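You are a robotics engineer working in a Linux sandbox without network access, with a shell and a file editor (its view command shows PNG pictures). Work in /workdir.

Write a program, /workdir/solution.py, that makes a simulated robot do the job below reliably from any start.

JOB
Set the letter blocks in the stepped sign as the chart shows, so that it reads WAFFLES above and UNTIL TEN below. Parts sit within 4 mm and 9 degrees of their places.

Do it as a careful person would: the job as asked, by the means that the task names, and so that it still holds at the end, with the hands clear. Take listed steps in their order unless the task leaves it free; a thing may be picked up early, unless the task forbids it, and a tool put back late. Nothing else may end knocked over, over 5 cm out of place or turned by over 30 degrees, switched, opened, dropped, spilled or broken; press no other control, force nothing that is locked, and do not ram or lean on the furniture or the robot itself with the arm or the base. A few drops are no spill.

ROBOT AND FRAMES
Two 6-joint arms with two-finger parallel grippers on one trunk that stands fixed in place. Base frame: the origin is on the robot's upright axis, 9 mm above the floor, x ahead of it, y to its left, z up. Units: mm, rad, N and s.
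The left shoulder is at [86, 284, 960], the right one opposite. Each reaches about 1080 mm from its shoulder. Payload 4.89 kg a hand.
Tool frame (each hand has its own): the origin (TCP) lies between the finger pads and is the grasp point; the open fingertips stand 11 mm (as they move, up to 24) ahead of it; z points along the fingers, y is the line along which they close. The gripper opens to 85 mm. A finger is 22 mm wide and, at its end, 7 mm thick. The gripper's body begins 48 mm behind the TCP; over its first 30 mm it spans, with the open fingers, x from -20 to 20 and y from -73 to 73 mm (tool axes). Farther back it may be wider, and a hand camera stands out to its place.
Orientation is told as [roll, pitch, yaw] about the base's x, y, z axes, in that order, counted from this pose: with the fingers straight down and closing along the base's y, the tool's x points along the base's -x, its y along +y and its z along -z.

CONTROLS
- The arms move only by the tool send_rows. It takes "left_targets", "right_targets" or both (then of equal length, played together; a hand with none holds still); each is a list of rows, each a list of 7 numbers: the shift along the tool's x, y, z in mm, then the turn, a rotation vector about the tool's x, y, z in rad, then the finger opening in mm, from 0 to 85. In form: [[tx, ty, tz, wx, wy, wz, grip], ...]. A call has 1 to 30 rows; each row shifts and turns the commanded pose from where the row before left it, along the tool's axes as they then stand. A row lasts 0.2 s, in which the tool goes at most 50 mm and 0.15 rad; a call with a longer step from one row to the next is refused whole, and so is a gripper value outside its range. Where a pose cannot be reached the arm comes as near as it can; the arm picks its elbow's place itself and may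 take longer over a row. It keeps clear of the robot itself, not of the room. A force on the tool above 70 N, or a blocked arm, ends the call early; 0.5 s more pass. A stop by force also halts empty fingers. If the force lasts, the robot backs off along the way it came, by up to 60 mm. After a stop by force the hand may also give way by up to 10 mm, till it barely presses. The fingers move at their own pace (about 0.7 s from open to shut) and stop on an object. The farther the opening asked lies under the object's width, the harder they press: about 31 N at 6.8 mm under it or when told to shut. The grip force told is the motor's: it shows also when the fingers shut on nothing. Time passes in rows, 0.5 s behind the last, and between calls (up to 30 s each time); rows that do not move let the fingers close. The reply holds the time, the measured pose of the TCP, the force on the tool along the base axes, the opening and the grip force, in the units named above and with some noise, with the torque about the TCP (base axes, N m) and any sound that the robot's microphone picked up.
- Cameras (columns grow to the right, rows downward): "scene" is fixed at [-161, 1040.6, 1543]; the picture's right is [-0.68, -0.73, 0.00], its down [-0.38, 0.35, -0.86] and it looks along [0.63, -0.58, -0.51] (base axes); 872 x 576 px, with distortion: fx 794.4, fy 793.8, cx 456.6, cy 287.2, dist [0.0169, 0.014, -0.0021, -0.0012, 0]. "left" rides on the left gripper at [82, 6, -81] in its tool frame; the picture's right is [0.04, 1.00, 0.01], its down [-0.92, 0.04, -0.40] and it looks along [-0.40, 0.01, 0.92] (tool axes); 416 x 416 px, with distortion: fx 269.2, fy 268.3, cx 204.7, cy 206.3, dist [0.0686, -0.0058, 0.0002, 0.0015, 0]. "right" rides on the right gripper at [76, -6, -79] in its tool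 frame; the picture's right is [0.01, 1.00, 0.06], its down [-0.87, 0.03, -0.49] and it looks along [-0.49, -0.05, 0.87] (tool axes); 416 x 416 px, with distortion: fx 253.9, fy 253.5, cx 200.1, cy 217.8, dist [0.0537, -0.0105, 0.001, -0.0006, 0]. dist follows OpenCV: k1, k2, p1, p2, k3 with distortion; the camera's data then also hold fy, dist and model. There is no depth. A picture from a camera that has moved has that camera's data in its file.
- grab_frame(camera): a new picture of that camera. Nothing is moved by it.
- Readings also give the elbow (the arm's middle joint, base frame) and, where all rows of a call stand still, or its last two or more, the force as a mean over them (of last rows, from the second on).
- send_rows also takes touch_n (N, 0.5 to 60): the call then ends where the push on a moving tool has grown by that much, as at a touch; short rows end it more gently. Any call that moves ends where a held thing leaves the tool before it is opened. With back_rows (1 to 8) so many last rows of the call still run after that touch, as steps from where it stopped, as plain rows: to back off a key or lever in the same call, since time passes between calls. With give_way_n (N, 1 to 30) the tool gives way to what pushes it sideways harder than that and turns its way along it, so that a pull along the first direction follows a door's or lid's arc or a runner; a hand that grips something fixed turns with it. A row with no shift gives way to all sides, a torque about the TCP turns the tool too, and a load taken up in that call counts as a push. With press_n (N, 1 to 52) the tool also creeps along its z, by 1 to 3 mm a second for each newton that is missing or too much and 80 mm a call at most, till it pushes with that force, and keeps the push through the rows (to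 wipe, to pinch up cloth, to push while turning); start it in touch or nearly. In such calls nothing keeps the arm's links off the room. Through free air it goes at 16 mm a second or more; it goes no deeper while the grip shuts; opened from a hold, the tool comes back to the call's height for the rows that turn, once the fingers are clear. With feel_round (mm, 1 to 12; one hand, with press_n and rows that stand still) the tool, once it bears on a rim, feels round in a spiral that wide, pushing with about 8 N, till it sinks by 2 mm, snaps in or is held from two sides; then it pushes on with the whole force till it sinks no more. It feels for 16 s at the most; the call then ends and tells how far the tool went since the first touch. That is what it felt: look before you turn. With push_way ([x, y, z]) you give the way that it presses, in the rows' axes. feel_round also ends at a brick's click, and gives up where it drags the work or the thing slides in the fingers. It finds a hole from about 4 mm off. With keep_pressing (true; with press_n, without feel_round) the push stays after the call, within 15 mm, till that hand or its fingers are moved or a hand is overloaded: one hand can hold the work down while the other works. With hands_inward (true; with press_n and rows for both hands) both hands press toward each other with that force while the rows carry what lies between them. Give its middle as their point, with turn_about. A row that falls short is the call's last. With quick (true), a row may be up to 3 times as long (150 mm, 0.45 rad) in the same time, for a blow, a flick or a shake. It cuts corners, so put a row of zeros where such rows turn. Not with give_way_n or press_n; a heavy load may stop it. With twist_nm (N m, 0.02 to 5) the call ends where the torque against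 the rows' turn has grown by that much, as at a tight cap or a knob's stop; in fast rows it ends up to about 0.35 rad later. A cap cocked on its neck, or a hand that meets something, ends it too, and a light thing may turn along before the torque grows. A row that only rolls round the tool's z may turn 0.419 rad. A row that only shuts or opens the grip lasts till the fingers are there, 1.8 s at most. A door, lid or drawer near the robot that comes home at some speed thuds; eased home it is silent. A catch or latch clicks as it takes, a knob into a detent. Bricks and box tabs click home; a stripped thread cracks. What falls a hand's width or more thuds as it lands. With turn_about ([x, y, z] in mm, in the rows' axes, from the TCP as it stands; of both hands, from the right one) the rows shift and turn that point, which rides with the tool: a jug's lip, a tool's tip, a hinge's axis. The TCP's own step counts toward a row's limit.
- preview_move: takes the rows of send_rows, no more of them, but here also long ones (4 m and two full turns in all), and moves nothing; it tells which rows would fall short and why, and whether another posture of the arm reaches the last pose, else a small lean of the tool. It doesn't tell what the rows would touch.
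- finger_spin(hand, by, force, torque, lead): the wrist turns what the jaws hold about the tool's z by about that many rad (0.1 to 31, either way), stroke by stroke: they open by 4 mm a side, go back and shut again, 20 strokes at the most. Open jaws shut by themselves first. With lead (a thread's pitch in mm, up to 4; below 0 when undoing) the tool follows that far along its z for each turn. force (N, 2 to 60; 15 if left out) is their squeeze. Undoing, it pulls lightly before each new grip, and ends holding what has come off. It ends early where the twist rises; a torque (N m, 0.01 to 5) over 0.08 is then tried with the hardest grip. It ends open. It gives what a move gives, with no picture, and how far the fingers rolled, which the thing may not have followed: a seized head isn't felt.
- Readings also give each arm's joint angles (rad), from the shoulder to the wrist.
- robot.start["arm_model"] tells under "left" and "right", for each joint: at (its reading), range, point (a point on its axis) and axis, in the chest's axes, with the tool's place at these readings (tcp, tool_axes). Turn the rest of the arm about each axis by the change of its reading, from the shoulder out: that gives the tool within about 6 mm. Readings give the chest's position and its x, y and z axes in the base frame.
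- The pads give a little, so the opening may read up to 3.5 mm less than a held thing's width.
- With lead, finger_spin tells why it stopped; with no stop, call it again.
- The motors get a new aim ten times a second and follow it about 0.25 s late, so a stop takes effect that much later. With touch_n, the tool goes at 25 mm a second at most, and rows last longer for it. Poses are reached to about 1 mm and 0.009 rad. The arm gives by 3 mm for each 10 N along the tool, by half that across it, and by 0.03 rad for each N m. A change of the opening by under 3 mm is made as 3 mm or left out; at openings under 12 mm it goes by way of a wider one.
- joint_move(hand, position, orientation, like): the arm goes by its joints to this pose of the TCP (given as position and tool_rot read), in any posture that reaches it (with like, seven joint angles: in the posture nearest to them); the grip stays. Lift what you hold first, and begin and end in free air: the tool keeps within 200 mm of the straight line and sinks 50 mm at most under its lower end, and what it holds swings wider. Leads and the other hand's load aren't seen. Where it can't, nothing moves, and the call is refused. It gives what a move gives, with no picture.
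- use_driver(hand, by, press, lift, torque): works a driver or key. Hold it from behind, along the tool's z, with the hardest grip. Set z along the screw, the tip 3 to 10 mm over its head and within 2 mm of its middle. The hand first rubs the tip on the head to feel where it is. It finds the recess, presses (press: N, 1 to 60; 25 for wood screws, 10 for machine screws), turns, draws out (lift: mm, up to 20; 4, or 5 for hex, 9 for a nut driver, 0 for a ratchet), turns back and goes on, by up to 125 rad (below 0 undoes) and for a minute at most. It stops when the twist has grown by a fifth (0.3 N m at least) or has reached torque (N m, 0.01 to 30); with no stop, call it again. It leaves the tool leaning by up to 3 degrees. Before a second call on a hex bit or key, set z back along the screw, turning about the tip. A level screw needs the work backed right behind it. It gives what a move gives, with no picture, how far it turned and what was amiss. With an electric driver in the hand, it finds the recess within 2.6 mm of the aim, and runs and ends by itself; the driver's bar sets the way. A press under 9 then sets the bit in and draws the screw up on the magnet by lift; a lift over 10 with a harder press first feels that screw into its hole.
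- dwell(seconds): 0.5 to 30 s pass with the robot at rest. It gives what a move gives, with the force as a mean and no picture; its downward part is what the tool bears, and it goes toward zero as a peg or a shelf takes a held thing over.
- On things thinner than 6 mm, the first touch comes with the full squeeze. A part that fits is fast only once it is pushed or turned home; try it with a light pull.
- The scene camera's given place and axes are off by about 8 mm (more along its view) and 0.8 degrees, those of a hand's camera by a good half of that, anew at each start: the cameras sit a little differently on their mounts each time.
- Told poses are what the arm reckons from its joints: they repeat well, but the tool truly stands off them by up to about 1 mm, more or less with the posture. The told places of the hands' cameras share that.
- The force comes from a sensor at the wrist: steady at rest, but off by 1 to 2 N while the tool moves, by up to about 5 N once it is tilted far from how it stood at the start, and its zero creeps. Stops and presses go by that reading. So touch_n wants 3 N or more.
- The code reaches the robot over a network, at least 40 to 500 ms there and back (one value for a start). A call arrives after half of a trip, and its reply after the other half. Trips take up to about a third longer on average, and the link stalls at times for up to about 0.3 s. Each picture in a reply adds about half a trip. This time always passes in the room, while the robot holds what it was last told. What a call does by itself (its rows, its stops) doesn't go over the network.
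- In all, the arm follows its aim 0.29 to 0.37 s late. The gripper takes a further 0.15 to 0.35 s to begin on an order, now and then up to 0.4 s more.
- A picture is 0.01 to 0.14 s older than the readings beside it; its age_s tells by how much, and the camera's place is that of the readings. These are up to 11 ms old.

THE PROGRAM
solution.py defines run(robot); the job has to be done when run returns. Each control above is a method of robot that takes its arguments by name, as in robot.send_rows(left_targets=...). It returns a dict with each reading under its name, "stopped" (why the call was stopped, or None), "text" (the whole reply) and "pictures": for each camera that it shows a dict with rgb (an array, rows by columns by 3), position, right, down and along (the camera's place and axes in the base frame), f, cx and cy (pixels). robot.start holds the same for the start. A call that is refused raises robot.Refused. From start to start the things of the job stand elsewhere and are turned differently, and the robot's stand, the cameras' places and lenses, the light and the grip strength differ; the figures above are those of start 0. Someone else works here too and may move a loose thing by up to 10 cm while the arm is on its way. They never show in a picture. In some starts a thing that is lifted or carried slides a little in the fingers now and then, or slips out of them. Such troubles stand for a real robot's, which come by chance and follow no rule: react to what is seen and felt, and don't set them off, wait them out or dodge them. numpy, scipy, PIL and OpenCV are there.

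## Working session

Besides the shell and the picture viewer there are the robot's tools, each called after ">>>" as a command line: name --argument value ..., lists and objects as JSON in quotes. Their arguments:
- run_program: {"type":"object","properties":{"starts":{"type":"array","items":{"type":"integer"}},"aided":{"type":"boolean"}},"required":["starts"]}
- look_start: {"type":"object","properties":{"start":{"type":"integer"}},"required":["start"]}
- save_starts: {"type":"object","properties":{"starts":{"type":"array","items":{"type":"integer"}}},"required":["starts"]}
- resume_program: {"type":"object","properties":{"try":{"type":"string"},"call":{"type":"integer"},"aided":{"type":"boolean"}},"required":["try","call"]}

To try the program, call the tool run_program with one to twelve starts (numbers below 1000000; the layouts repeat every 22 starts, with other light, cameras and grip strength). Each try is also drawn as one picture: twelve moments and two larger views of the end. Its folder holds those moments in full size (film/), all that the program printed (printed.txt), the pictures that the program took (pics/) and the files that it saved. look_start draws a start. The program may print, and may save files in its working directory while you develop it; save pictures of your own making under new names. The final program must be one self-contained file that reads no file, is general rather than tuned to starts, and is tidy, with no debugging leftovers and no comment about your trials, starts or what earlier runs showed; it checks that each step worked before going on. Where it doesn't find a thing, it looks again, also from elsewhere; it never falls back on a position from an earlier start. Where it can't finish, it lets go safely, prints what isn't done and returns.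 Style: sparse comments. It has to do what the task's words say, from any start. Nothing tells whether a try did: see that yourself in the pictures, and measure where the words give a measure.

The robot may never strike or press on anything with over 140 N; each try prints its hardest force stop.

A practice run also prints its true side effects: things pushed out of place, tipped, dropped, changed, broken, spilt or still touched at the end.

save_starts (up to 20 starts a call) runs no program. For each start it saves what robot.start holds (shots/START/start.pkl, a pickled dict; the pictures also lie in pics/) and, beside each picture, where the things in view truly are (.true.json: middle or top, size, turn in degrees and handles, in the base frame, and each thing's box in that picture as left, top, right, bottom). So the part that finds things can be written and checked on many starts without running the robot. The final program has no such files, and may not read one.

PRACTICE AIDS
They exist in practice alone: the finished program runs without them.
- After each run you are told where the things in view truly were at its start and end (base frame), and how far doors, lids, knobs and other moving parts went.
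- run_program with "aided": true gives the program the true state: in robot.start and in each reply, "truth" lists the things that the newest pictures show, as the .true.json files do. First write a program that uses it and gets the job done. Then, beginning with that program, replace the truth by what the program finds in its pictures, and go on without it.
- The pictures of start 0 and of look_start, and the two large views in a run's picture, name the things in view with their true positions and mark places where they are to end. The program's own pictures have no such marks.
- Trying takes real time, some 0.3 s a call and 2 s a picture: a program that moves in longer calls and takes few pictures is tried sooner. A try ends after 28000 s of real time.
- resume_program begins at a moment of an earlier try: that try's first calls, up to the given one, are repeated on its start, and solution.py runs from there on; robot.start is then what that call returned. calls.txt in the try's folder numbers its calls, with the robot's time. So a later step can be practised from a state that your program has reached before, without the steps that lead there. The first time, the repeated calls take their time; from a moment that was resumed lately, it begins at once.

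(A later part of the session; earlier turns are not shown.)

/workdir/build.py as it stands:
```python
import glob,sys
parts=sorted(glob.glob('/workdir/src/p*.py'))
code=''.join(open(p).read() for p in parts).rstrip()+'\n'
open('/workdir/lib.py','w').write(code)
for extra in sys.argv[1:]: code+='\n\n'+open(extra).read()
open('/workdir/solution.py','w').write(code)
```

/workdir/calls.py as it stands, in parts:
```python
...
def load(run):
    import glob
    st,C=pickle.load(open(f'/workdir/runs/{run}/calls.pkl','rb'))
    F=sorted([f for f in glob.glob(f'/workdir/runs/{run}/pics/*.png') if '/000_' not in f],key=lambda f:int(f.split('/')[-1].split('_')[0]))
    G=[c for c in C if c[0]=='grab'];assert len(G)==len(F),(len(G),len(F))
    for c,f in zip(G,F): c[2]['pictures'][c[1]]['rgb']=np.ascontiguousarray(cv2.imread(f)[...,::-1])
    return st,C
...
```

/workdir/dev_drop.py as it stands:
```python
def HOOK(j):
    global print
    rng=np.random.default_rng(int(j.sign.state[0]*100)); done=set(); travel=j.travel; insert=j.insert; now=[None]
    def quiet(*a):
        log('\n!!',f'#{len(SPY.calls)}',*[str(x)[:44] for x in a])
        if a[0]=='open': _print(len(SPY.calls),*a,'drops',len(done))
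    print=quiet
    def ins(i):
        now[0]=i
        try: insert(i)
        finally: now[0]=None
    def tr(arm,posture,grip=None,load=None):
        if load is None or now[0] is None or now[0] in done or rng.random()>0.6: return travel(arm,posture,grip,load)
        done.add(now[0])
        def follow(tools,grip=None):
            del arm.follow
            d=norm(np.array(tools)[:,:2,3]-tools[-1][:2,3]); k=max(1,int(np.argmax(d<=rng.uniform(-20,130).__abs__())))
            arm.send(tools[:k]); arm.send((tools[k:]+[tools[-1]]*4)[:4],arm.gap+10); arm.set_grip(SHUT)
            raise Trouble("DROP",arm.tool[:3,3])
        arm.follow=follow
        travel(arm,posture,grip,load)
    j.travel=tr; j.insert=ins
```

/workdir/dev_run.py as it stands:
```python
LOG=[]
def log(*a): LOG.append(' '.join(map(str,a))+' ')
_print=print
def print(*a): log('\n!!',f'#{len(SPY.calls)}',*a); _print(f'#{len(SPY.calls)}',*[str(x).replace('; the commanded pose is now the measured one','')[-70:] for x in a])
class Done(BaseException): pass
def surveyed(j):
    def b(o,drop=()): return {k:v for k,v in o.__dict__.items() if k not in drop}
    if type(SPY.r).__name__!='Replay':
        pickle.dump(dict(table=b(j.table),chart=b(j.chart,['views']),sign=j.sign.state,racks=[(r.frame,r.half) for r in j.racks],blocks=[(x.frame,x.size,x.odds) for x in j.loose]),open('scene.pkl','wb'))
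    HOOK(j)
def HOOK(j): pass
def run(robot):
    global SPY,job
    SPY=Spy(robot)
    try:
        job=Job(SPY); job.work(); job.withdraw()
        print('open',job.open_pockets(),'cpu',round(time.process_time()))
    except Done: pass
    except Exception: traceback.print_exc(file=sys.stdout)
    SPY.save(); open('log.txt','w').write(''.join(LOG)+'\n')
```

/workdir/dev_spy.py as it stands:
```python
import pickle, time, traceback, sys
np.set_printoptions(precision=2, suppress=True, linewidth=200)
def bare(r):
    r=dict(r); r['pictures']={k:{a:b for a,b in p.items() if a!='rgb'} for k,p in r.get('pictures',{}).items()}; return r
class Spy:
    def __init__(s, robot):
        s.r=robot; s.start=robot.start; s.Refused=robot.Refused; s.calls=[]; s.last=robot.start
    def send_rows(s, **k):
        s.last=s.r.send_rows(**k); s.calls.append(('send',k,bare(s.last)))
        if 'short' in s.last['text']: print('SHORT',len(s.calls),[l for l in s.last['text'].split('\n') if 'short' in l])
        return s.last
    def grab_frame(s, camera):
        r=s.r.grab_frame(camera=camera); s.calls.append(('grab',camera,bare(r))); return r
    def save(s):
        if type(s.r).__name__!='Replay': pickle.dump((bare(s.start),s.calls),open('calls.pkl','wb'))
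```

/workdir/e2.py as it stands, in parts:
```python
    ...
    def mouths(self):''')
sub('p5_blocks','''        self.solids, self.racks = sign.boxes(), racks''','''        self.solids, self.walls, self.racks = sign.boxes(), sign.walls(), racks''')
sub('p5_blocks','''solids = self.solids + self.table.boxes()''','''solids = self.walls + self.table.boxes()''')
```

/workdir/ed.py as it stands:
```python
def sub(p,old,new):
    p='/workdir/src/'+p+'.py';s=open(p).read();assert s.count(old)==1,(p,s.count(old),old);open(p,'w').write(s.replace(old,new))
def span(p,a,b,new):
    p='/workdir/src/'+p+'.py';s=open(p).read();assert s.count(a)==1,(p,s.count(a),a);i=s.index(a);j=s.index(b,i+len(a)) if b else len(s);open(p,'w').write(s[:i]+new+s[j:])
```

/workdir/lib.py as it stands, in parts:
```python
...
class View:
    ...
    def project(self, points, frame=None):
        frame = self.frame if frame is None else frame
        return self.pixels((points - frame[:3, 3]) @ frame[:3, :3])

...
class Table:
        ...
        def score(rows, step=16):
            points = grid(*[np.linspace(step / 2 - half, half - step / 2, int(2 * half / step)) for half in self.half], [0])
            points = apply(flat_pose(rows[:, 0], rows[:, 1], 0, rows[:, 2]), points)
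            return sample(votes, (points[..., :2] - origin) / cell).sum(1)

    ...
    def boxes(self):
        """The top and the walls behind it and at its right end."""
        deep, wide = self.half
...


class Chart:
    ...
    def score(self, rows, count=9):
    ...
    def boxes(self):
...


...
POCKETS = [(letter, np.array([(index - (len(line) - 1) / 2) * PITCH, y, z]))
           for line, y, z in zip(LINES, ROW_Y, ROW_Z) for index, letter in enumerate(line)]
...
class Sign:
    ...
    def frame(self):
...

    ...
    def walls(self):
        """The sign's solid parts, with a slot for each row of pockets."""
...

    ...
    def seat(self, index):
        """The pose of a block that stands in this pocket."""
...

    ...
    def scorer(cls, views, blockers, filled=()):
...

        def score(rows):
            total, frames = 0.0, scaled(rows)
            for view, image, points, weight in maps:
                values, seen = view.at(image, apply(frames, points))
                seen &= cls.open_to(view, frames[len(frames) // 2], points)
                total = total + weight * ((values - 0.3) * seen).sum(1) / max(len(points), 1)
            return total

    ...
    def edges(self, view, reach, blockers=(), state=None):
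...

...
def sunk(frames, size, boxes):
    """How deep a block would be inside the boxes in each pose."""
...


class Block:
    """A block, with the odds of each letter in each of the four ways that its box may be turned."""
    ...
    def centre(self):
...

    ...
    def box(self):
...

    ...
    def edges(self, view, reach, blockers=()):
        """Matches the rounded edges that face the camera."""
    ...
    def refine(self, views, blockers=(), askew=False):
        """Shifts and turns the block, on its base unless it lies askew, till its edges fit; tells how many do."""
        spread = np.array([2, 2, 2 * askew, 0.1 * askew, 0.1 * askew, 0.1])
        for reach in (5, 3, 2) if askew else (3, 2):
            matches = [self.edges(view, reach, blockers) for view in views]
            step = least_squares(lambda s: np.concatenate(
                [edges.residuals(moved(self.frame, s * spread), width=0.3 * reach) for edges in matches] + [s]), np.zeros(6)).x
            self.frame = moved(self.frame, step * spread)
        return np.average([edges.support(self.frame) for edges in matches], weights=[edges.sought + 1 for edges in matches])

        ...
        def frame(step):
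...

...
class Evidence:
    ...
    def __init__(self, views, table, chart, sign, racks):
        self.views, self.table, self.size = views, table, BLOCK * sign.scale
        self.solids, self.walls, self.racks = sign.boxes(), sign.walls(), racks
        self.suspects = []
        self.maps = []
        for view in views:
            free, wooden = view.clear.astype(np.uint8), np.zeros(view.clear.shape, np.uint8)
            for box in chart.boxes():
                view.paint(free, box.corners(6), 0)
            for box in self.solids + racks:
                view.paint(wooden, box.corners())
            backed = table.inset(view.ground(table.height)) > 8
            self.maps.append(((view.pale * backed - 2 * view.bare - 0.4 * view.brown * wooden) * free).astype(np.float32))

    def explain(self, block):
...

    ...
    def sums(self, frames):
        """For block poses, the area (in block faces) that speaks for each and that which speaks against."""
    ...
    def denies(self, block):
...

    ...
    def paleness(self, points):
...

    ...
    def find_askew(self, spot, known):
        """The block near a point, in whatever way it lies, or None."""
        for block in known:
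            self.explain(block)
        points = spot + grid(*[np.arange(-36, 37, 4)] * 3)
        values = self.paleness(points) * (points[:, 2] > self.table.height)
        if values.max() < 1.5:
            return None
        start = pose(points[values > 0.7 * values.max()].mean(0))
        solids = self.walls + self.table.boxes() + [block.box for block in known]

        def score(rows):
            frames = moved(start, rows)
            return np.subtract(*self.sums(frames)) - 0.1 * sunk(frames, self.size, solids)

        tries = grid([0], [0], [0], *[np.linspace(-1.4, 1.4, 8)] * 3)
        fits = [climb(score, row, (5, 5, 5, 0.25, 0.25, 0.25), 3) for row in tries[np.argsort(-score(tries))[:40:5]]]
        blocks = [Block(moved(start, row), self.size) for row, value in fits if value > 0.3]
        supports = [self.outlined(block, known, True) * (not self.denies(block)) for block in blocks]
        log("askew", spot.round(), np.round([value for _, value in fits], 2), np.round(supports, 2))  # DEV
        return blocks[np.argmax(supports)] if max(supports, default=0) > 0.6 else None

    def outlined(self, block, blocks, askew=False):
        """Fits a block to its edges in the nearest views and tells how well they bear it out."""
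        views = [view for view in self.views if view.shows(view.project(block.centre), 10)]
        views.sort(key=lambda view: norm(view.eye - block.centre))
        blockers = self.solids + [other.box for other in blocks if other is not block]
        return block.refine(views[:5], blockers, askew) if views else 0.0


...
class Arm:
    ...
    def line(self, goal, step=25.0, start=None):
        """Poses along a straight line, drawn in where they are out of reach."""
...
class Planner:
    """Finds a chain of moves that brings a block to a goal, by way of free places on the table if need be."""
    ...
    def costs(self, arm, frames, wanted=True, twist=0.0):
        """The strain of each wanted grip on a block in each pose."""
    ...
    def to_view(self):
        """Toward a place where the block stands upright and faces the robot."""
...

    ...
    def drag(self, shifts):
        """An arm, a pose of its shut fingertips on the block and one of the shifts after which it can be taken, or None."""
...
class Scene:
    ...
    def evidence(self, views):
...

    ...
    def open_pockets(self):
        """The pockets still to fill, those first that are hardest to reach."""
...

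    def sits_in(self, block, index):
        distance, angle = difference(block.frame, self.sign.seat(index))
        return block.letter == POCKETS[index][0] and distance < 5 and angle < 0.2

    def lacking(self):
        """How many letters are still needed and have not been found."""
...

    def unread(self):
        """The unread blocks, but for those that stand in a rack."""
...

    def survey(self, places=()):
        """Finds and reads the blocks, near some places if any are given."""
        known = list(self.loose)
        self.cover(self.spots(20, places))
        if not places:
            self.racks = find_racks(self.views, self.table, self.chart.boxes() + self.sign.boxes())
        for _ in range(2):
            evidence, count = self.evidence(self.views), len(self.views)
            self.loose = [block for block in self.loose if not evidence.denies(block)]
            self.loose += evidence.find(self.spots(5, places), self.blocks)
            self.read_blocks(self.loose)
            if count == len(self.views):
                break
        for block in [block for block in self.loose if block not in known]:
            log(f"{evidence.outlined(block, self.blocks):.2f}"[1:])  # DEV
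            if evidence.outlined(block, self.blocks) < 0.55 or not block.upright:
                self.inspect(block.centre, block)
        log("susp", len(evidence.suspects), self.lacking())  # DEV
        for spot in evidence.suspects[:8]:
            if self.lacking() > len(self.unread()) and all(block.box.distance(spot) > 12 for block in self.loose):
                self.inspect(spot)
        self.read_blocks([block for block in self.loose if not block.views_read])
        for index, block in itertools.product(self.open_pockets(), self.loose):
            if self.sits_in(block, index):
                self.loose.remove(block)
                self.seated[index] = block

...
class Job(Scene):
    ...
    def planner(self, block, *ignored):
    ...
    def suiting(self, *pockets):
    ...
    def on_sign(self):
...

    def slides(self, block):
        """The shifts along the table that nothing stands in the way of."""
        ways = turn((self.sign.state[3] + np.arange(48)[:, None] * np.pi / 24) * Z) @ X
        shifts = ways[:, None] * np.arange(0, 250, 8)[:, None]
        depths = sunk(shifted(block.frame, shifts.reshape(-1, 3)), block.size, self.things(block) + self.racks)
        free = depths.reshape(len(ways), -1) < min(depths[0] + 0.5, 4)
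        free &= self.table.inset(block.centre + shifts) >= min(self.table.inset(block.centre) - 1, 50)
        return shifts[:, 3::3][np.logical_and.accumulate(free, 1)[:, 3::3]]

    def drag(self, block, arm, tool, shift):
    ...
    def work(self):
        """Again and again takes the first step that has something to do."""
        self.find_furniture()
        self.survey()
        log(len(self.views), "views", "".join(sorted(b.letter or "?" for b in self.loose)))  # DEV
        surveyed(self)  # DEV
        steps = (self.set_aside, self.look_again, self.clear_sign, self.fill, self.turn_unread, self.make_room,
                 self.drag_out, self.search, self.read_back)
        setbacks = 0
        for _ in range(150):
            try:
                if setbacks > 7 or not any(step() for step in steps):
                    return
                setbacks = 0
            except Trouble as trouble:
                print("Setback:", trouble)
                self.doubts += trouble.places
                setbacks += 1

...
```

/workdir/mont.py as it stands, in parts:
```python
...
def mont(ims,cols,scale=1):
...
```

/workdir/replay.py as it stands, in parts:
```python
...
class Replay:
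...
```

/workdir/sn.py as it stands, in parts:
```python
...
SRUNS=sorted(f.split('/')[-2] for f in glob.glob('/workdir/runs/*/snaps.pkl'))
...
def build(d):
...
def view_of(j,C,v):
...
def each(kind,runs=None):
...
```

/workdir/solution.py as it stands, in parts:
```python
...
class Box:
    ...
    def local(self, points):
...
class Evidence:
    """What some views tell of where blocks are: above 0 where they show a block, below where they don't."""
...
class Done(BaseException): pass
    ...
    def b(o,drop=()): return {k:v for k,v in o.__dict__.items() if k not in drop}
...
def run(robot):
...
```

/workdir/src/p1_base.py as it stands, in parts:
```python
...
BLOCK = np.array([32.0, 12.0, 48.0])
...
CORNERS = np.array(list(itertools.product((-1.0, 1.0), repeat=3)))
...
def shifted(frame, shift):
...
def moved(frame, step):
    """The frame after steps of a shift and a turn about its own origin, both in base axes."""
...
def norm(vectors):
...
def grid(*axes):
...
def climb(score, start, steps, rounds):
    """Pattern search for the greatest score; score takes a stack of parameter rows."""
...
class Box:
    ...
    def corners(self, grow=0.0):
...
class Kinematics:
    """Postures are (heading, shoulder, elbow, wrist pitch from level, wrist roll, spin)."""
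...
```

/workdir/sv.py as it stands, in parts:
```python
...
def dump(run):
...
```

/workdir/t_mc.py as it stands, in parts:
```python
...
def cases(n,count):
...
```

```bash
cd /workdir && export OMP_NUM_THREADS=1 OPENBLAS_NUM_THREADS=1; cat > t_mc2.py <<'EOF'
from t_mc import *
for n,c in ((144,11),(135,3)):
    for k,(j,x,index) in enumerate(cases(n,c+1)): pass
    def tr(s):
        P=j.planner(x,*j.suiting(*j.open_pockets()));print(n,s,sum(np.isfinite(P.costs(a,x.frame[None])).sum() for a in j.arms),bool(P.to_view()))
    print(sorted(map(int,j.seated)));tr('base')
    Kinematics.MOST_SPIN=3.03;tr('spin');Kinematics.MOST_SPIN=2.95
    Arm.HAND_SPARE=2;tr('hand');Arm.HAND_SPARE=6
    Arm.FINGER_SPARE=0;tr('finger');Arm.FINGER_SPARE=1
    Planner.PLAY=5;tr('play');Planner.PLAY=11
    ch=j.chart.frame;j.chart.frame=shifted(ch,300*X);tr('chart');j.chart.frame=ch
    j.seated={};tr('seated')
EOF
timeout 550 python3 t_mc2.py 2>&1 | tail -20
```

```text
[0, 1, 2, 3, 4, 6, 7, 8, 12, 13, 14]
144 base 0 False
144 spin 0 False
144 hand 0 False
144 finger 0 False
144 play 0 False
144 chart 0 False
144 seated 10 True
[1, 2, 3, 4, 6, 7, 8]
135 base 0 False
135 spin 0 False
135 hand 0 False
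135 finger 3 True
135 play 0 False
135 chart 0 False
135 seated 15 True
```

```bash
cd /workdir && export OMP_NUM_THREADS=1 OPENBLAS_NUM_THREADS=1; cat replay.py | head -30; cat > snap2.py <<'EOF'
"""replays runs with their own code and stores snapshots at find_askew"""
from replay import *
import importlib.util,os
def snaps(run,stop=None):
    spec=importlib.util.spec_from_file_location('sol',f'/workdir/runs/{run}/solution.py');m=importlib.util.module_from_spec(spec);spec.loader.exec_module(m)
    rp=Replay(run,stop);m._print=lambda *a:None;S=[]
    def distance(self, points):
        beyond = np.moveaxis(np.abs(self.local(points)) - self.half, -1, 0).copy()
        return np.sqrt(np.sum(np.maximum(beyond, 0) ** 2, 0)) + np.minimum(beyond.max(0), 0)
    m.Box.distance=distance
    ol=m.Arm.look
    def look(s):
        v=ol(s);v.call=rp.i-1;v.gap=s.gap;v.name=s.name;return v
    m.Arm.look=look
    def ctx(j):
        return dict(i=rp.i,cams={a.name:(a.camera.correction.copy(),a.camera.table,a.camera.white) for a in j.arms},table=(j.table.frame,j.table.half,j.table.height,j.table.yaw),chart=(j.chart.frame,j.chart.size),
            sign=j.sign.state.copy(),racks=[(r.frame,r.half) for r in j.racks],loose=[(b.frame.copy(),b.size,b.letter) for b in j.loose],seated={k:(b.frame.copy(),b.size) for k,b in j.seated.items()})
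    o=m.Evidence.find_askew
    def f(s,spot,known):
        d=dict(ctx(m.job),kind='askew',spot=spot,known=[(b.frame.copy(),b.size) for b in known],views=[(v.call,v.name,v.tool,v.gap) for v in s.views]);S.append(d)
        r=o(s,spot,known);d['ret']=r and r.frame.copy();return r
    m.Evidence.find_askew=f
    os.chdir('/workdir/tmp')
    try: m.run(rp)
    except End as e: print(run,e,len(S))
    os.chdir('/workdir');pickle.dump(S,open(f'runs/{run}/snaps.pkl','wb'));print(run,rp.i,len(S))
if __name__=='__main__':
    for r in sys.argv[1:]: snaps(r)
EOF
(python3 snap2.py 024_start148 024_start156 > tmp/s1.txt 2>&1 &) ; python3 snap2.py 024_start144 024_start153 > tmp/s2.txt 2>&1; sleep 100; tail -3 tmp/s1.txt tmp/s2.txt
```

```text
"""replay a recorded run through a solution file: python3 replay.py RUN [own]"""
import sys,importlib.util
from calls import *
class End(BaseException): pass
class Replay:
    class Refused(Exception): pass
    def __init__(s,run,stop=None): s.start,s.C=load(run);s.i=0;s.stop=stop or len(s.C)
    def nxt(s,kind):
        if s.i>=s.stop: raise End('end')
        c=s.C[s.i];s.i+=1
        if c[0]!=kind: raise End(f'diverged at {s.i}')
        return c
    def send_rows(s,**k):
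        c=s.nxt('send')
        for n in k:
            if 'targets' in n and (n not in c[1] or np.shape(k[n])!=np.shape(c[1][n]) or np.abs(np.subtract(k[n],c[1][n])).max()>3): raise End(f'rows differ at {s.i}')
        return c[2]
    def grab_frame(s,camera): return s.nxt('grab')[2]
def replay(run,stop=None,own=True):
    spec=importlib.util.spec_from_file_location('sol',f'/workdir/runs/{run}/solution.py' if own else '/workdir/solution.py');m=importlib.util.module_from_spec(spec);spec.loader.exec_module(m)
    import os;os.chdir('/workdir/tmp')
    try: m.run(Replay(run,stop))
    except End as e: print(e)
    os.chdir('/workdir')
    return m
Still running in the background as job /tmp/bash_jobs.1000/983b8737e14b (pid 8031).
```

```bash
cd /workdir && export OMP_NUM_THREADS=1 OPENBLAS_NUM_THREADS=1; cat tmp/s1.txt tmp/s2.txt | tail -8; cat > t_ask.py <<'EOF'
from sn import *
def job_(a):
    out=[]
    for r,C,d in each(['askew'],[a]):
        j=build(d);V=[view_of(j,C,v) for v in d['views']];known=[Block(*k) for k in d['known']]
        T={}
        for v in d['views']:
            for t in C[v[0]][2].get('truth') or []:
                if 'block' in t['name'] and 'centre' in t and norm(t['centre']-d['spot'])<50 and all(norm(k.centre-t['centre'])>6 for k in known): T=t
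        b=j.evidence(V).find_askew(d['spot'],known) if V else None
        e=lambda f:None if f is None else round(float(norm(f[:3,3]-T['centre'])),1) if T else 'ghost'
        out.append((r[-3:],d['i'],T and T['name'][7] or None,e(d['ret']),e(b and b.frame)))
    return out
if __name__=='__main__':
    from multiprocessing import Pool
    R=sum(Pool(2).map(job_,[r for r in SRUNS if r>='024']),[])
    good=lambda x,k:(x[2] is None and x[k] is None) or (isinstance(x[k],float) and x[k]<3)
    print(len(R),'real',sum(x[2] is not None for x in R),'old',sum(good(x,3) for x in R),'new',sum(good(x,4) for x in R))
    print(*[x for x in R if not(good(x,3) and good(x,4))])
EOF
timeout 570 python3 t_ask.py 2>&1 | tail
```

```text
171 real 71 old 143 new 145
('144', 218, 'i', None, 1.2) ('144', 322, 'i', None, None) ('144', 331, 'i', None, None) ('144', 340, None, 'ghost', 'ghost') ('144', 392, 'i', None, None) ('144', 401, 'i', None, None) ('144', 465, 'i', None, None) ('144', 474, 'i', None, None) ('144', 529, 'i', None, None) ('144', 538, 'i', 1.4, None) ('144', 670, 'i', None, None) ('144', 678, 'i', None, None) ('144', 696, None, 'ghost', 'ghost') ('148', 297, 't', None, 1.5) ('148', 305, 't', None, None) ('148', 313, 't', None, None) ('148', 364, 't', None, None) ('148', 372, 't', None, None) ('148', 381, 't', None, None) ('148', 389, 't', None, None) ('148', 562, 'e', 3.7, 4.0) ('148', 721, 'e', None, None) ('148', 855, 't', None, 0.8) ('148', 863, 'e', None, 1.0) ('148', 895, 't', None, None) ('148', 904, 't', None, None) ('148', 912, 't', 10.2, 10.2) ('148', 1254, 'e', None, None) ('148', 1310, 'e', 4.6, 0.7) ('148', 1361, 'e', 2.3, None) ('148', 1941, 'e', 0.7, None)
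```

```bash
cd /workdir && export OMP_NUM_THREADS=1 OPENBLAS_NUM_THREADS=1; pgrep -af snap2; ls runs/024*/snaps.pkl; cat > t_ask2.py <<'EOF'
from sn import *
ims=[]
want=[a.split(':') for a in sys.argv[1:]]
for run in dict.fromkeys(w[0] for w in want):
  for r,C,d in each(['askew'],[r for r in SRUNS if r.endswith(run)][-1:]):
    if [run,str(d['i'])] not in want: continue
    j=build(d);V=[view_of(j,C,v) for v in d['views']];known=[Block(*k) for k in d['known']];E=j.evidence(V)
    lib.log=lambda *a:print(d['i'],*a[1:]);np.set_printoptions(precision=2);b=E.find_askew(d['spot'],known);row=[]
    for v,m in zip(V,E.maps):
        c=v.project(d['spot']);s=170/(260*110/norm(v.eye-d['spot']));M=np.array([[s,0,80-s*c[0]],[0,s,80-s*c[1]]])
        a=cv2.warpAffine(v.rgb[...,::-1].copy(),M,(160,160));e=cv2.warpAffine(np.dstack([0*m,m.clip(0,1),(-m).clip(0,1)]).__mul__(255).astype(np.uint8),M,(160,160))
        if b:
            for p,q in itertools.combinations(range(8),2):
                if (CORNERS[p]!=CORNERS[q]).sum()==1: P=(v.project(b.box.corners()[[p,q]])@M[:,:2].T+M[:,2]).round().astype(int);cv2.line(e,tuple(P[0].tolist()),tuple(P[1].tolist()),(255,255,255))
        ims+=[a,e]
cv2.imwrite('tmp/m.png',mont(ims,8,1))
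EOF
timeout 500 python3 t_ask2.py 144:322 144:340 148:305 148:364 148:912 148:1941 2>&1 | tail
```

```text
runs/024_start144/snaps.pkl
runs/024_start148/snaps.pkl
runs/024_start156/snaps.pkl
322 [844.   5. 791.] [0.73 0.64 0.71 0.66 0.73 0.72 0.53 0.74] [0.44 0.39 0.45 0.37 0.48 0.55 0.46 0.46]
340 [845.  20. 810.] [1.26 1.26 1.09 1.18 1.05 1.16 1.15 1.05] [0.73 0.72 0.45 0.49 0.37 0.46 0.49 0.47]
305 [857. 277. 788.] [0.64 0.65 0.65 0.6  0.6  0.68 0.6  0.65] [0.39 0.39 0.39 0.35 0.   0.32 0.   0.38]
364 [857. 267. 789.] [0.96 1.06 1.06 1.06 0.96 0.96 1.04 1.01] [0.47 0.52 0.54 0.55 0.42 0.48 0.56 0.49]
912 [879. 264. 773.] [0.56 0.53 0.5  0.6  0.43 0.52 0.5  0.5 ] [0.37 0.35 0.41 0.51 0.5  0.47 0.44 0.66]
1941 [904.  90. 784.] [1.56 1.47 1.18 1.58 1.16 1.27 1.17 1.51] [0.35 0.36 0.32 0.28 0.3  0.39 0.29 0.31]
```

View /workdir/tmp/m.png

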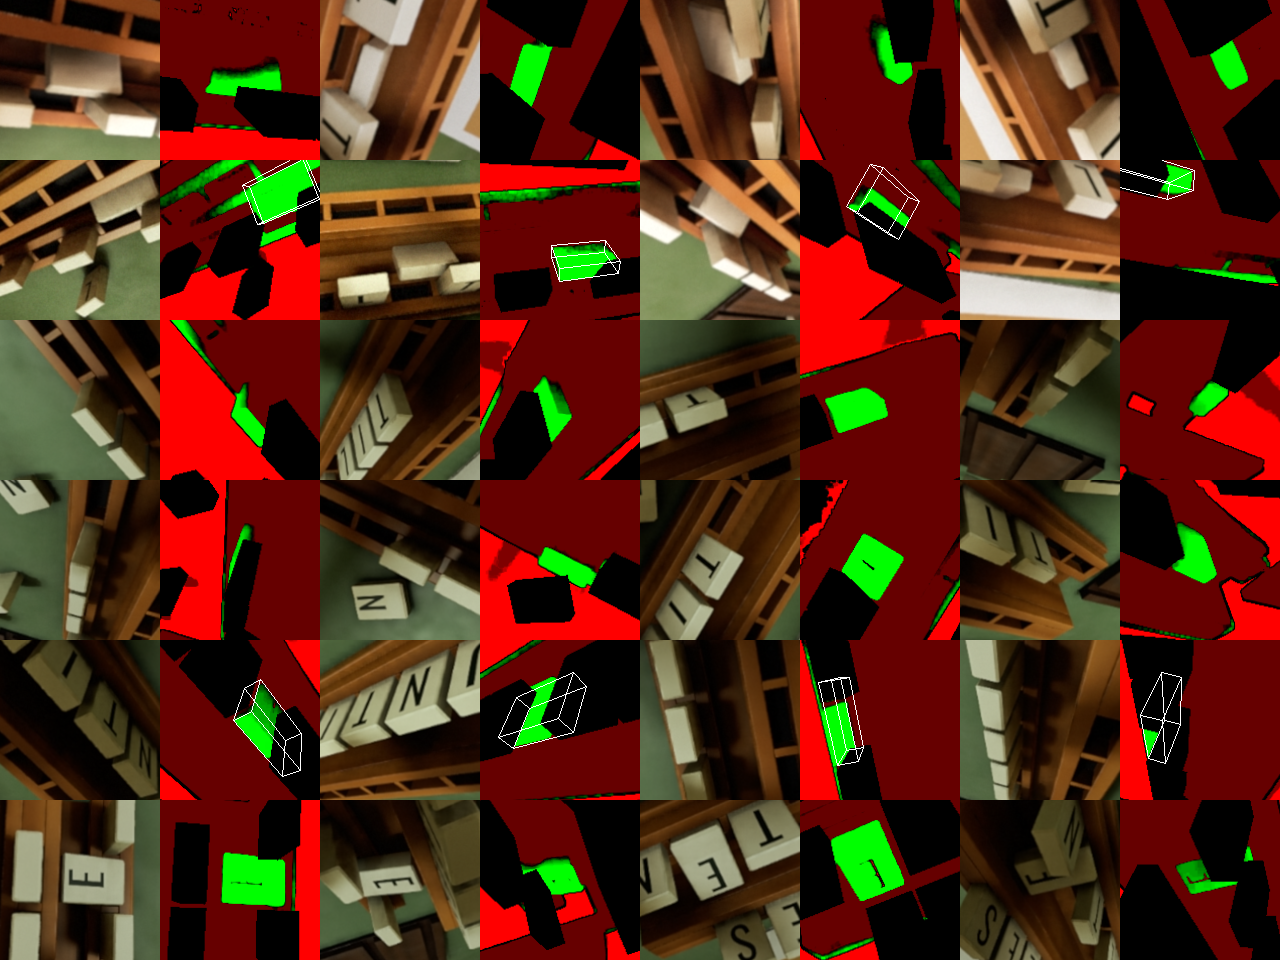

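```bash
cd /workdir && export OMP_NUM_THREADS=1 OPENBLAS_NUM_THREADS=1; cat > mk_ask.py <<'EOF'
from sn import *
import os
os.makedirs('ask',exist_ok=True)
for r,C,d in each(['askew'],sys.argv[1:]):
    j=build(d);V=[view_of(j,C,v) for v in d['views']];known=[Block(*k) for k in d['known']];T={}
    if not V: continue
    for v in d['views']:
        for t in C[v[0]][2].get('truth') or []:
            if 'block' in t['name'] and 'centre' in t and norm(t['centre']-d['spot'])<65 and all(norm(k.centre-t['centre'])>6 for k in known): T=t
    E=j.evidence(V)
    for k in known: E.explain(k)
    P=d['spot']+grid(*[np.arange(-36,37,4)]*3)
    if (E.paleness(P)*(P[:,2]>j.table.height)).max()<1.5 and not T: continue
    pickle.dump((d,{v[0]:(0,0,{'pictures':C[v[0]][2]['pictures']}) for v in d['views']},T),open(f'ask/{r[:3]}_{r[-3:]}_{d["i"]}.pkl','wb'))
EOF
python3 mk_ask.py 024_start144 024_start148 024_start156; ls ask | wc -l
python3 - <<'EOF'
from ed import *
span('p5_blocks','''        def score(rows):
            frames = moved(start, rows)''','''    def outlined(self''','''        def score(frames, weight=0.0):
            return np.subtract(*self.sums(frames)) - 0.1 * sunk(frames, self.size, solids) - weight * frames[:, 2, 3]

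        def fitted(frame):
            block = Block(frame, self.size)
            support, (value,) = self.outlined(block, known, True), score(block.frame[None])
            return support + 0.3 * value, support > 0.6 and value > 0.3 and not self.denies(block), block

        tries = grid([0], [0], [0], *[np.linspace(-1.4, 1.4, 8)] * 3)
        tries = tries[np.argsort(-score(moved(start, tries)))[:48:4]]
        fits = [fitted(moved(start, climb(lambda rows: score(moved(start, rows), weight), row, [5] * 3 + [0.25] * 3, 3)[0]))
                for row, weight in zip(tries, itertools.cycle((0, 0.02, 0.04)))]
        for steps in np.random.default_rng(0).normal(size=(12, 4, 6)) * ([3] * 3 + [0.15] * 3):
            fits.sort(key=lambda fit: -fit[0])
            fits += [fitted(moved(block.frame, step)) for (_, _, block), step in zip(fits, steps)]
        merit, sound, block = max(fits, key=lambda fit: fit[0])
        log("askew", spot.round(), np.round([merit], 2), np.round([self.outlined(copy.copy(block), known, True)], 2))  # DEV
        return block if sound else None

''')
EOF
python3 build.py dev_spy.py dev_run.py dev_drop.py
cat > t_ask.py <<'EOF'
from sn import *
import time
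def one(f):
    d,C,T=pickle.load(open(f,'rb'));j=build(d);V=[view_of(j,C,v) for v in d['views']];known=[Block(*k) for k in d['known']];L=[0,0,[0],[0]]
    def log(*a): L[:]=a
    lib.log=log;t=time.time();b=j.evidence(V).find_askew(d['spot'],known)
    return f[8:-4],T['name'][7] if T else '-',norm(d['spot']-T['centre']) if T else 0,-1 if not b else norm(b.centre-T['centre']) if T else 99,L[2][0],L[3][0],time.time()-t
if __name__=='__main__':
    from multiprocessing import Pool
    R=Pool(2).map(one,sorted(glob.glob('ask/*.pkl')),1);pickle.dump(R,open('tmp/ask.pkl','wb'))
    G=[x for x in R if x[1]!='-' and 0<=x[3]<3];N=[x for x in R if x[1]=='-' and x[3]<0]
    print('good',len(G),np.sort([x[5] for x in G])[:8].round(2).tolist(),'empty',len(N),np.sort([x[5] for x in N])[-5:].round(2).tolist(),'t',round(np.mean([x[6] for x in R])))
    print('; '.join('%s %s d%.0f e%.0f m%.2f s%.2f'%x[:6] for x in R if x not in G+N))
EOF
timeout 560 python3 t_ask.py 2>&1 | tail
```

```text
115
Still running in the background as job /tmp/bash_jobs.1000/669c8bb12311 (pid 8311).
```

```bash
cd /workdir && cat /tmp/bash_jobs.1000/669c8bb12311/stdout; export OMP_NUM_THREADS=1 OPENBLAS_NUM_THREADS=1; pkill -f t_ask.py; cat > t_prof.py <<'EOF'
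from t_ask import *
import cProfile,pstats
cProfile.run('print(one("ask/024_148_364.pkl"))','tmp/p');pstats.Stats('tmp/p').sort_stats('cumtime').print_stats('lib.py',14)
EOF
timeout 300 python3 t_prof.py | cut -c1-130 | grep "lib.py\|148"
```

```text
115
('148_364', 't', np.float64(13.570520832692244), np.float64(0.7750973535996001), np.float64(1.2), np.float64(0.78), 13.80362439155
   List reduced from 398 to 302 due to restriction <'lib.py'>
        1    0.001    0.001   13.740   13.740 /workdir/lib.py:992(find_askew)
       60    0.001    0.000   10.170    0.169 /workdir/lib.py:1006(fitted)
       61    0.001    0.000   10.092    0.165 /workdir/lib.py:1022(outlined)
       61    0.004    0.000   10.077    0.165 /workdir/lib.py:823(refine)
    29141    0.172    0.000    7.217    0.000 /workdir/lib.py:828(<lambda>)
```

```bash
cd /workdir && export OMP_NUM_THREADS=1 OPENBLAS_NUM_THREADS=1; python3 - <<'EOF'
from ed import *
span('p5_blocks','''        for reach in (5, 3, 2) if askew else (3, 2):''','''        return np.average([edges.support''','''
        def residuals(step, matches, width):
            frame = moved(self.frame, step * spread)
            return np.concatenate([edges.residuals(frame, width=width) for edges in matches] + [step])

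        for reach in (5, 3, 2) if askew else (3, 2):
            matches = [self.edges(view, reach, blockers) for view in views]
            step = least_squares(residuals, np.zeros(6), args=(matches, 0.3 * reach), ftol=2e-4).x
            self.frame = moved(self.frame, step * spread)
''')
sub('p7_job','''            if self.lacking() > len(self.unread()) and all(block.box.distance(spot) > 12 for block in self.loose):''','''            missed = self.lacking() > len(self.unread()) or (places and set(self.loose) <= set(known))
            if missed and all(block.box.distance(spot) > 12 for block in self.loose):''')
sub('p8_set','''    def slides(self, block):''','''    def take_back(self):
        """Counts the blocks round one that is stuck on the sign as not set, so that they are taken out."""
        for block in self.on_sign() if self.open_pockets() and self.tries["back"] < 3 else ():
            around = sorted(self.seated, key=lambda index: norm(self.seated[index].centre - block.centre))[:7]
            for group in (around[:count + 1] for count in range(len(around))):
                if self.planner(block, *map(self.seated.get, group)).to_view():
                    self.tries["back"] += 1
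                    self.loose += map(self.seated.pop, group)
                    return True
        return False

    def slides(self, block):''')
sub('p8_set','''                 self.drag_out, self.search''','''                 self.drag_out, self.take_back, self.search''')
EOF
python3 build.py dev_spy.py dev_run.py dev_drop.py; timeout 570 python3 t_ask.py 2>&1 | tail
```

```text
good 102 [0.66, 0.67, 0.68, 0.68, 0.68, 0.69, 0.69, 0.7] empty 6 [0.3, 0.4, 0.44, 0.71, 0.93] t 7
148_372 t d19 e-1 m0.84 s0.51; 156_1088 l d18 e-1 m0.94 s0.87; 156_1213 l d18 e-1 m0.92 s0.85; 156_603 w d20 e-1 m0.83 s0.46; 156_744 l d65 e65 m1.72 s0.91; 156_771 w d23 e-1 m0.76 s0.32; 156_921 w d57 e-1 m0.79 s0.51
```

```bash
cd /workdir && export OMP_NUM_THREADS=1 OPENBLAS_NUM_THREADS=1; python3 -c "
import pickle;print([('%s m%.2f s%.2f'%(x[0],x[4],x[5])) for x in pickle.load(open('tmp/ask.pkl','rb')) if x[1]=='-'])"; timeout 500 python3 t_ask2.py 156:603 156:771 156:1088 148:372 2>&1 | tail
```

```text
['144_1167 m0.82 s0.40', '144_244 m0.81 s0.00', '144_435 m0.59 s0.71', '144_555 m0.25 s0.30', '144_617 m0.32 s0.44', '148_589 m0.84 s0.93']
603 [ 877. -101.  794.] [0.83] [0.46]
771 [879. -93. 790.] [0.76] [0.32]
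1088 [889. -15. 779.] [0.94] [0.87]
372 [860. 251. 792.] [0.84] [0.51]
```

View /workdir/tmp/m.png

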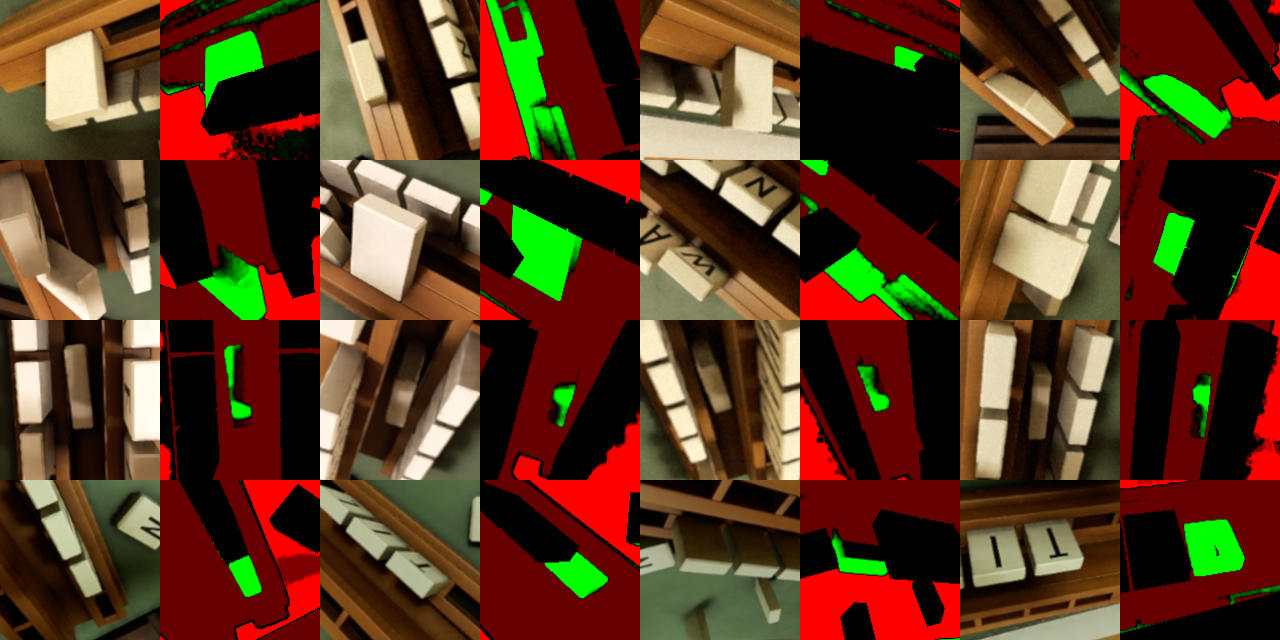

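```bash
cd /workdir && export OMP_NUM_THREADS=1 OPENBLAS_NUM_THREADS=1; grep -h "^back" runs/02[1-4]*/log.txt | sed 's/back [A-Z?]* //' | tr '\n' ';'; python3 - <<'EOF'
from ed import *
sub('p5_blocks','''        self.views, self.table, self.size = views, table, BLOCK * sign.scale
        self.solids, self.walls, self.racks = sign.boxes(), sign.walls(), racks''','''        self.views, self.table, self.sign, self.racks = views, table, sign, racks
        self.size, self.solids = BLOCK * sign.scale, sign.boxes()''')
sub('p5_blocks','solids = self.walls +','solids = self.sign.walls() +')
sub('p5_blocks','''            return support + 0.3 * value, support > 0.6 and value > 0.3 and not self.denies(block), block''','''            sound = value > 0.1 if support > 0.8 else support > 0.6 and value > 0.3 and not self.denies(block)
            return support + 0.3 * value, sound, block''')
sub('p5_blocks','''        for steps in np.random.default_rng(0)''','''        fits += [fitted(seat) for seat in map(self.sign.seat, range(len(POCKETS))) if norm(seat[:3, 3] - spot) < 45]
        for steps in np.random.default_rng(0)''')
sub('p7_job','distance < 5 and angle < 0.2','distance < 3.5 and angle < 0.15')
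EOF
python3 build.py dev_spy.py dev_run.py dev_drop.py; timeout 570 python3 t_ask.py 2>&1 | tail
```

```text
5 [] 0.64 [1.95 0.04] ;10 [] 0.42 [1.85 0.05] ;2 [] 0.84 [1.12 0.04] ;2 [] 0.70 [2.55 0.09] ;2 [] 0.81 [1.64 0.09] ;3 [] 0.54 [3.99 0.04] ;7 [] 0.73 [1.21 0.04] ;1 [] 0.66 [1.85 0.08] ;1 [] 0.72 [3.02 0.09] ;2 [] 0.70 [1.77 0.15] ;2 [] 0.81 [2.46 0.05] ;2 [] 0.83 [1.5  0.08] ;1 [] 0.66 [1.83 0.12] ;2 [] 0.66 [1.83 0.17] ;2 [] 0.70 [2.73 0.05] ;6 [] 0.74 [1.09 0.02] ;good 105 [0.65, 0.66, 0.67, 0.68, 0.68, 0.68, 0.69, 0.69] empty 6 [0.3, 0.4, 0.44, 0.71, 0.93] t 7
156_603 w d20 e-1 m0.83 s0.46; 156_744 l d65 e65 m1.72 s0.91; 156_771 w d23 e-1 m0.76 s0.32; 156_921 w d57 e-1 m0.79 s0.51
```

```bash
cd /workdir && python3 - <<'EOF'
from ed import *
sub('p7_job','distance < 3.5 and angle < 0.15','distance < 5 and angle < 0.25 and block.frame[2, 2] > 0.993')
EOF
sed -i 's/rng.uniform(-20,130).__abs__()/rng.uniform(8,150)/; s/rng.random()>0.6/rng.random()>0.45/' dev_drop.py
cat >> dev_drop.py <<'EOF'
    cs=j.clear_sign; dragged=set()
    def clear():
        for b in j.loose:
            if abs(b.frame[2,1])>.99 and b.centre[2]<j.table.height+8 and len(done) not in dragged and len(dragged)<2:
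                dragged.add(len(done)); s=j.slides(b); s=s[abs(norm(s)-96)<1]; plan=len(s) and j.planner(b).drag(s)
                if plan: j.drag(b,*plan); return True
        return cs()
    j.clear_sign=clear
EOF
python3 build.py dev_spy.py dev_run.py dev_drop.py
```

```text
(no output)
```

>>> run_program --starts '[170,175,178,146]' --aided true

```text
start 170: the program ran to its end; ended at 2413 s after 904 calls; force stops 0; side effects: none; picture: runs/025_start170/film.png
truly, at the start (base frame, mm): stepped sign middle [895.0, 195.0, 770.0], turned -83.0 degrees; letter n block middle [696.0, 226.0, 764.0], turned 20.0 degrees; letter f block middle [791.0, 133.0, 764.0], turned 39.0 degrees; letter s block middle [787.0, 624.0, 764.0], turned -173.0 degrees; letter f block middle [678.0, 362.0, 764.0], turned 40.0 degrees; letter l block middle [797.0, 214.0, 764.0], turned 49.0 degrees; letter w block middle [647.0, 469.0, 764.0], turned 147.0 degrees; letter t block middle [966.0, 501.0, 764.0], turned -72.0 degrees; letter t block middle [1003.0, 189.0, 764.0], turned -90.0 degrees; letter a block middle [768.0, -255.0, 764.0], turned -179.0 degrees; letter n block middle [715.0, -107.0, 764.0], turned -34.0 degrees; letter l block middle [741.0, -185.0, 764.0], turned -109.0 degrees; letter e block middle [840.0, -282.0, 764.0], turned -28.0 degrees; letter i block middle [838.0, 5.0, 764.0], turned 11.0 degrees; letter u block middle [761.0, 6.0, 764.0], turned 59.0 degrees; letter e block middle [805.0, 89.0, 764.0], turned 3.0 degrees
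truly, at the end (base frame, mm): stepped sign middle [895.0, 195.0, 770.0], turned -83.0 degrees; letter n block middle [886.0, 51.0, 777.0], turned -83.0 degrees; letter f block middle [916.0, 233.0, 810.0], turned -83.0 degrees; letter s block middle [933.0, 93.0, 810.0], turned -84.0 degrees; letter f block middle [921.0, 198.0, 810.0], turned -84.0 degrees; letter l block middle [869.0, 191.0, 777.0], turned -83.0 degrees; letter w block middle [908.0, 303.0, 810.0], turned -83.0 degrees; letter t block middle [878.0, 121.0, 777.0], turned -83.0 degrees; letter t block middle [860.0, 261.0, 777.0], turned -83.0 degrees; letter a block middle [912.0, 268.0, 810.0], turned -83.0 degrees; letter n block middle [856.0, 298.0, 777.0], turned -83.0 degrees; letter l block middle [925.0, 163.0, 810.0], turned -83.0 degrees; letter e block middle [930.0, 128.0, 810.0], turned -83.0 degrees; letter i block middle [865.0, 227.0, 777.0], turned -83.0 degrees; letter u block middle [851.0, 332.0, 777.0], turned -83.0 degrees; letter e block middle [882.0, 85.0, 777.0], turned -84.0 degrees
904 open [] cpu 331 drops 6

start 175: the program ran to its end; ended at 2671 s after 981 calls; force stops 0; side effects: ls block6 was dropped, not set down; picture: runs/025_start175/film.png
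truly, at the start (base frame, mm): stepped sign middle [898.0, 211.0, 773.0], turned -71.0 degrees; letter n block middle [589.0, 307.0, 767.0], turned 113.0 degrees; letter f block middle [733.0, 342.0, 767.0], turned 46.0 degrees; letter s block middle [848.0, 579.0, 767.0], turned 66.0 degrees; letter f block middle [768.0, 294.0, 767.0], turned -52.0 degrees; letter l block middle [746.0, 60.0, 767.0], turned -28.0 degrees; letter w block middle [571.0, 377.0, 767.0], turned -10.0 degrees; letter t block middle [668.0, 351.0, 767.0], turned -117.0 degrees; letter t block middle [716.0, 632.0, 767.0], turned -115.0 degrees; letter a block middle [596.0, 244.0, 767.0], turned -30.0 degrees; letter n block middle [645.0, -26.0, 767.0], turned 128.0 degrees; letter l block middle [791.0, 148.0, 767.0], turned 77.0 degrees; letter e block middle [1010.0, -131.0, 767.0], turned 14.0 degrees; letter i block middle [725.0, 198.0, 767.0], turned 32.0 degrees; letter u block middle [663.0, 196.0, 767.0], turned -95.0 degrees; letter e block middle [823.0, -271.0, 767.0], turned 27.0 degrees
truly, at the end (base frame, mm): stepped sign middle [898.0, 211.0, 773.0], turned -71.0 degrees; letter n block middle [919.0, 68.0, 780.0], turned -71.0 degrees; letter f block middle [912.0, 253.0, 814.0], turned -71.0 degrees; letter s block middle [998.0, 147.0, 759.0], turned 99.0 degrees; letter f block middle [924.0, 220.0, 814.0], turned -71.0 degrees; letter l block middle [935.0, 186.0, 814.0], turned -71.0 degrees; letter w block middle [889.0, 321.0, 814.0], turned -71.0 degrees; letter t block middle [851.0, 270.0, 780.0], turned -71.0 degrees; letter t block middle [897.0, 136.0, 780.0], turned -71.0 degrees; letter a block middle [900.0, 287.0, 814.0], turned -71.0 degrees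; letter n block middle [839.0, 304.0, 780.0], turned -71.0 degrees; letter l block middle [874.0, 203.0, 780.0], turned -71.0 degrees; letter e block middle [908.0, 102.0, 780.0], turned -71.0 degrees; letter i block middle [862.0, 236.0, 780.0], turned -71.0 degrees; letter u block middle [828.0, 338.0, 780.0], turned -72.0 degrees; letter e block middle [946.0, 153.0, 814.0], turned -72.0 degrees
981 open [np.int64(15)] cpu 297 drops 7

start 178: the program ran to its end; ended at 2349 s after 982 calls; force stops 0; side effects: none; picture: runs/025_start178/film.png
truly, at the start (base frame, mm): stepped sign middle [889.0, 14.0, 763.0], turned 87.0 degrees; letter n block middle [808.0, 183.0, 756.0], turned 132.0 degrees; letter f block middle [969.0, 304.0, 756.0], turned 4.0 degrees; letter s block middle [644.0, 418.0, 756.0], turned 136.0 degrees; letter f block middle [711.0, 150.0, 756.0], turned 163.0 degrees; letter l block middle [654.0, 321.0, 756.0], turned -102.0 degrees; letter w block middle [946.0, 354.0, 756.0], turned 21.0 degrees; letter t block middle [895.0, 457.0, 756.0], turned -11.0 degrees; letter t block middle [926.0, 218.0, 756.0], turned 22.0 degrees; letter a block middle [711.0, -138.0, 756.0], turned -164.0 degrees; letter n block middle [774.0, 17.0, 756.0], turned -19.0 degrees; letter l block middle [1016.0, -198.0, 756.0], turned 169.0 degrees; letter e block middle [672.0, -313.0, 756.0], turned 89.0 degrees; letter i block middle [1045.0, -151.0, 756.0], turned -62.0 degrees; letter u block middle [939.0, -346.0, 756.0], turned 114.0 degrees; letter p block middle [730.0, 413.0, 762.0], turned -96.0 degrees
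truly, at the end (base frame, mm): stepped sign middle [889.0, 14.0, 763.0], turned 87.0 degrees; letter n block middle [923.0, 161.0, 769.0], turned 87.0 degrees; letter f block middle [860.0, -22.0, 804.0], turned 87.0 degrees; letter s block middle [867.0, 126.0, 804.0], turned 87.0 degrees; letter f block middle [861.0, 15.0, 804.0], turned 87.0 degrees; letter l block middle [916.0, 13.0, 769.0], turned 87.0 degrees; letter w block middle [856.0, -95.0, 804.0], turned 87.0 degrees; letter t block middle [919.0, 86.0, 769.0], turned 87.0 degrees; letter t block middle [912.0, -61.0, 769.0], turned 88.0 degrees; letter a block middle [858.0, -58.0, 804.0], turned 87.0 degrees; letter n block middle [911.0, -98.0, 769.0], turned 88.0 degrees; letter l block middle [863.0, 52.0, 804.0], turned 87.0 degrees; letter e block middle [921.0, 124.0, 769.0], turned 87.0 degrees; letter i block middle [914.0, -23.0, 769.0], turned 88.0 degrees; letter u block middle [909.0, -134.0, 769.0], turned 87.0 degrees; letter e block middle [865.0, 89.0, 804.0], turned 88.0 degrees
truly, parts that move: lobby door handle turns from 0 (shut) to 45 (open) degrees: -0 at the start, -0 to -0 on the way, -0 at the end
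981 open [] cpu 287 drops 7

start 146: the program ran to its end; ended at 2011 s after 766 calls; force stops 0; side effects: none; picture: runs/025_start146/film.png
truly, at the start (base frame, mm): stepped sign middle [911.0, 76.0, 768.0], turned -97.0 degrees; letter n block middle [904.0, 301.0, 761.0], turned 64.0 degrees; letter f block middle [932.0, 512.0, 761.0], turned 12.0 degrees; letter s block middle [642.0, 531.0, 761.0], turned 1.0 degrees; letter f block middle [916.0, 349.0, 761.0], turned 1.0 degrees; letter l block middle [741.0, 246.0, 761.0], turned 45.0 degrees; letter w block middle [682.0, 152.0, 761.0], turned 23.0 degrees; letter t block middle [747.0, 523.0, 743.0], turned 17.0 degrees; letter t block middle [759.0, 189.0, 761.0], turned 65.0 degrees; letter a block middle [647.0, -257.0, 761.0], turned 120.0 degrees; letter n block middle [639.0, -174.0, 761.0], turned -115.0 degrees; letter l block middle [770.0, 126.0, 761.0], turned 118.0 degrees; letter e block middle [799.0, -13.0, 761.0], turned 136.0 degrees; letter i block middle [644.0, 60.0, 761.0], turned -117.0 degrees; letter u block middle [1033.0, -166.0, 761.0], turned 15.0 degrees; letter e block middle [921.0, -140.0, 761.0], turned 174.0 degrees
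truly, at the end (base frame, mm): stepped sign middle [911.0, 76.0, 768.0], turned -97.0 degrees; letter n block middle [866.0, -69.0, 775.0], turned -97.0 degrees; letter f block middle [943.0, 111.0, 811.0], turned -97.0 degrees; letter s block middle [925.0, -39.0, 811.0], turned -98.0 degrees; letter f block middle [939.0, 72.0, 811.0], turned -97.0 degrees; letter l block middle [884.0, 80.0, 775.0], turned -96.0 degrees; letter w block middle [953.0, 186.0, 811.0], turned -97.0 degrees; letter t block middle [893.0, 154.0, 775.0], turned -97.0 degrees; letter t block middle [875.0, 5.0, 775.0], turned -97.0 degrees; letter a block middle [947.0, 148.0, 811.0], turned -97.0 degrees; letter n block middle [897.0, 192.0, 775.0], turned -97.0 degrees; letter l block middle [934.0, 35.0, 811.0], turned -97.0 degrees; letter e block middle [929.0, -1.0, 811.0], turned -97.0 degrees; letter i block middle [888.0, 117.0, 775.0], turned -97.0 degrees; letter u block middle [902.0, 229.0, 775.0], turned -97.0 degrees; letter e block middle [871.0, -33.0, 775.0], turned -97.0 degrees
766 open [] cpu 252 drops 6
```

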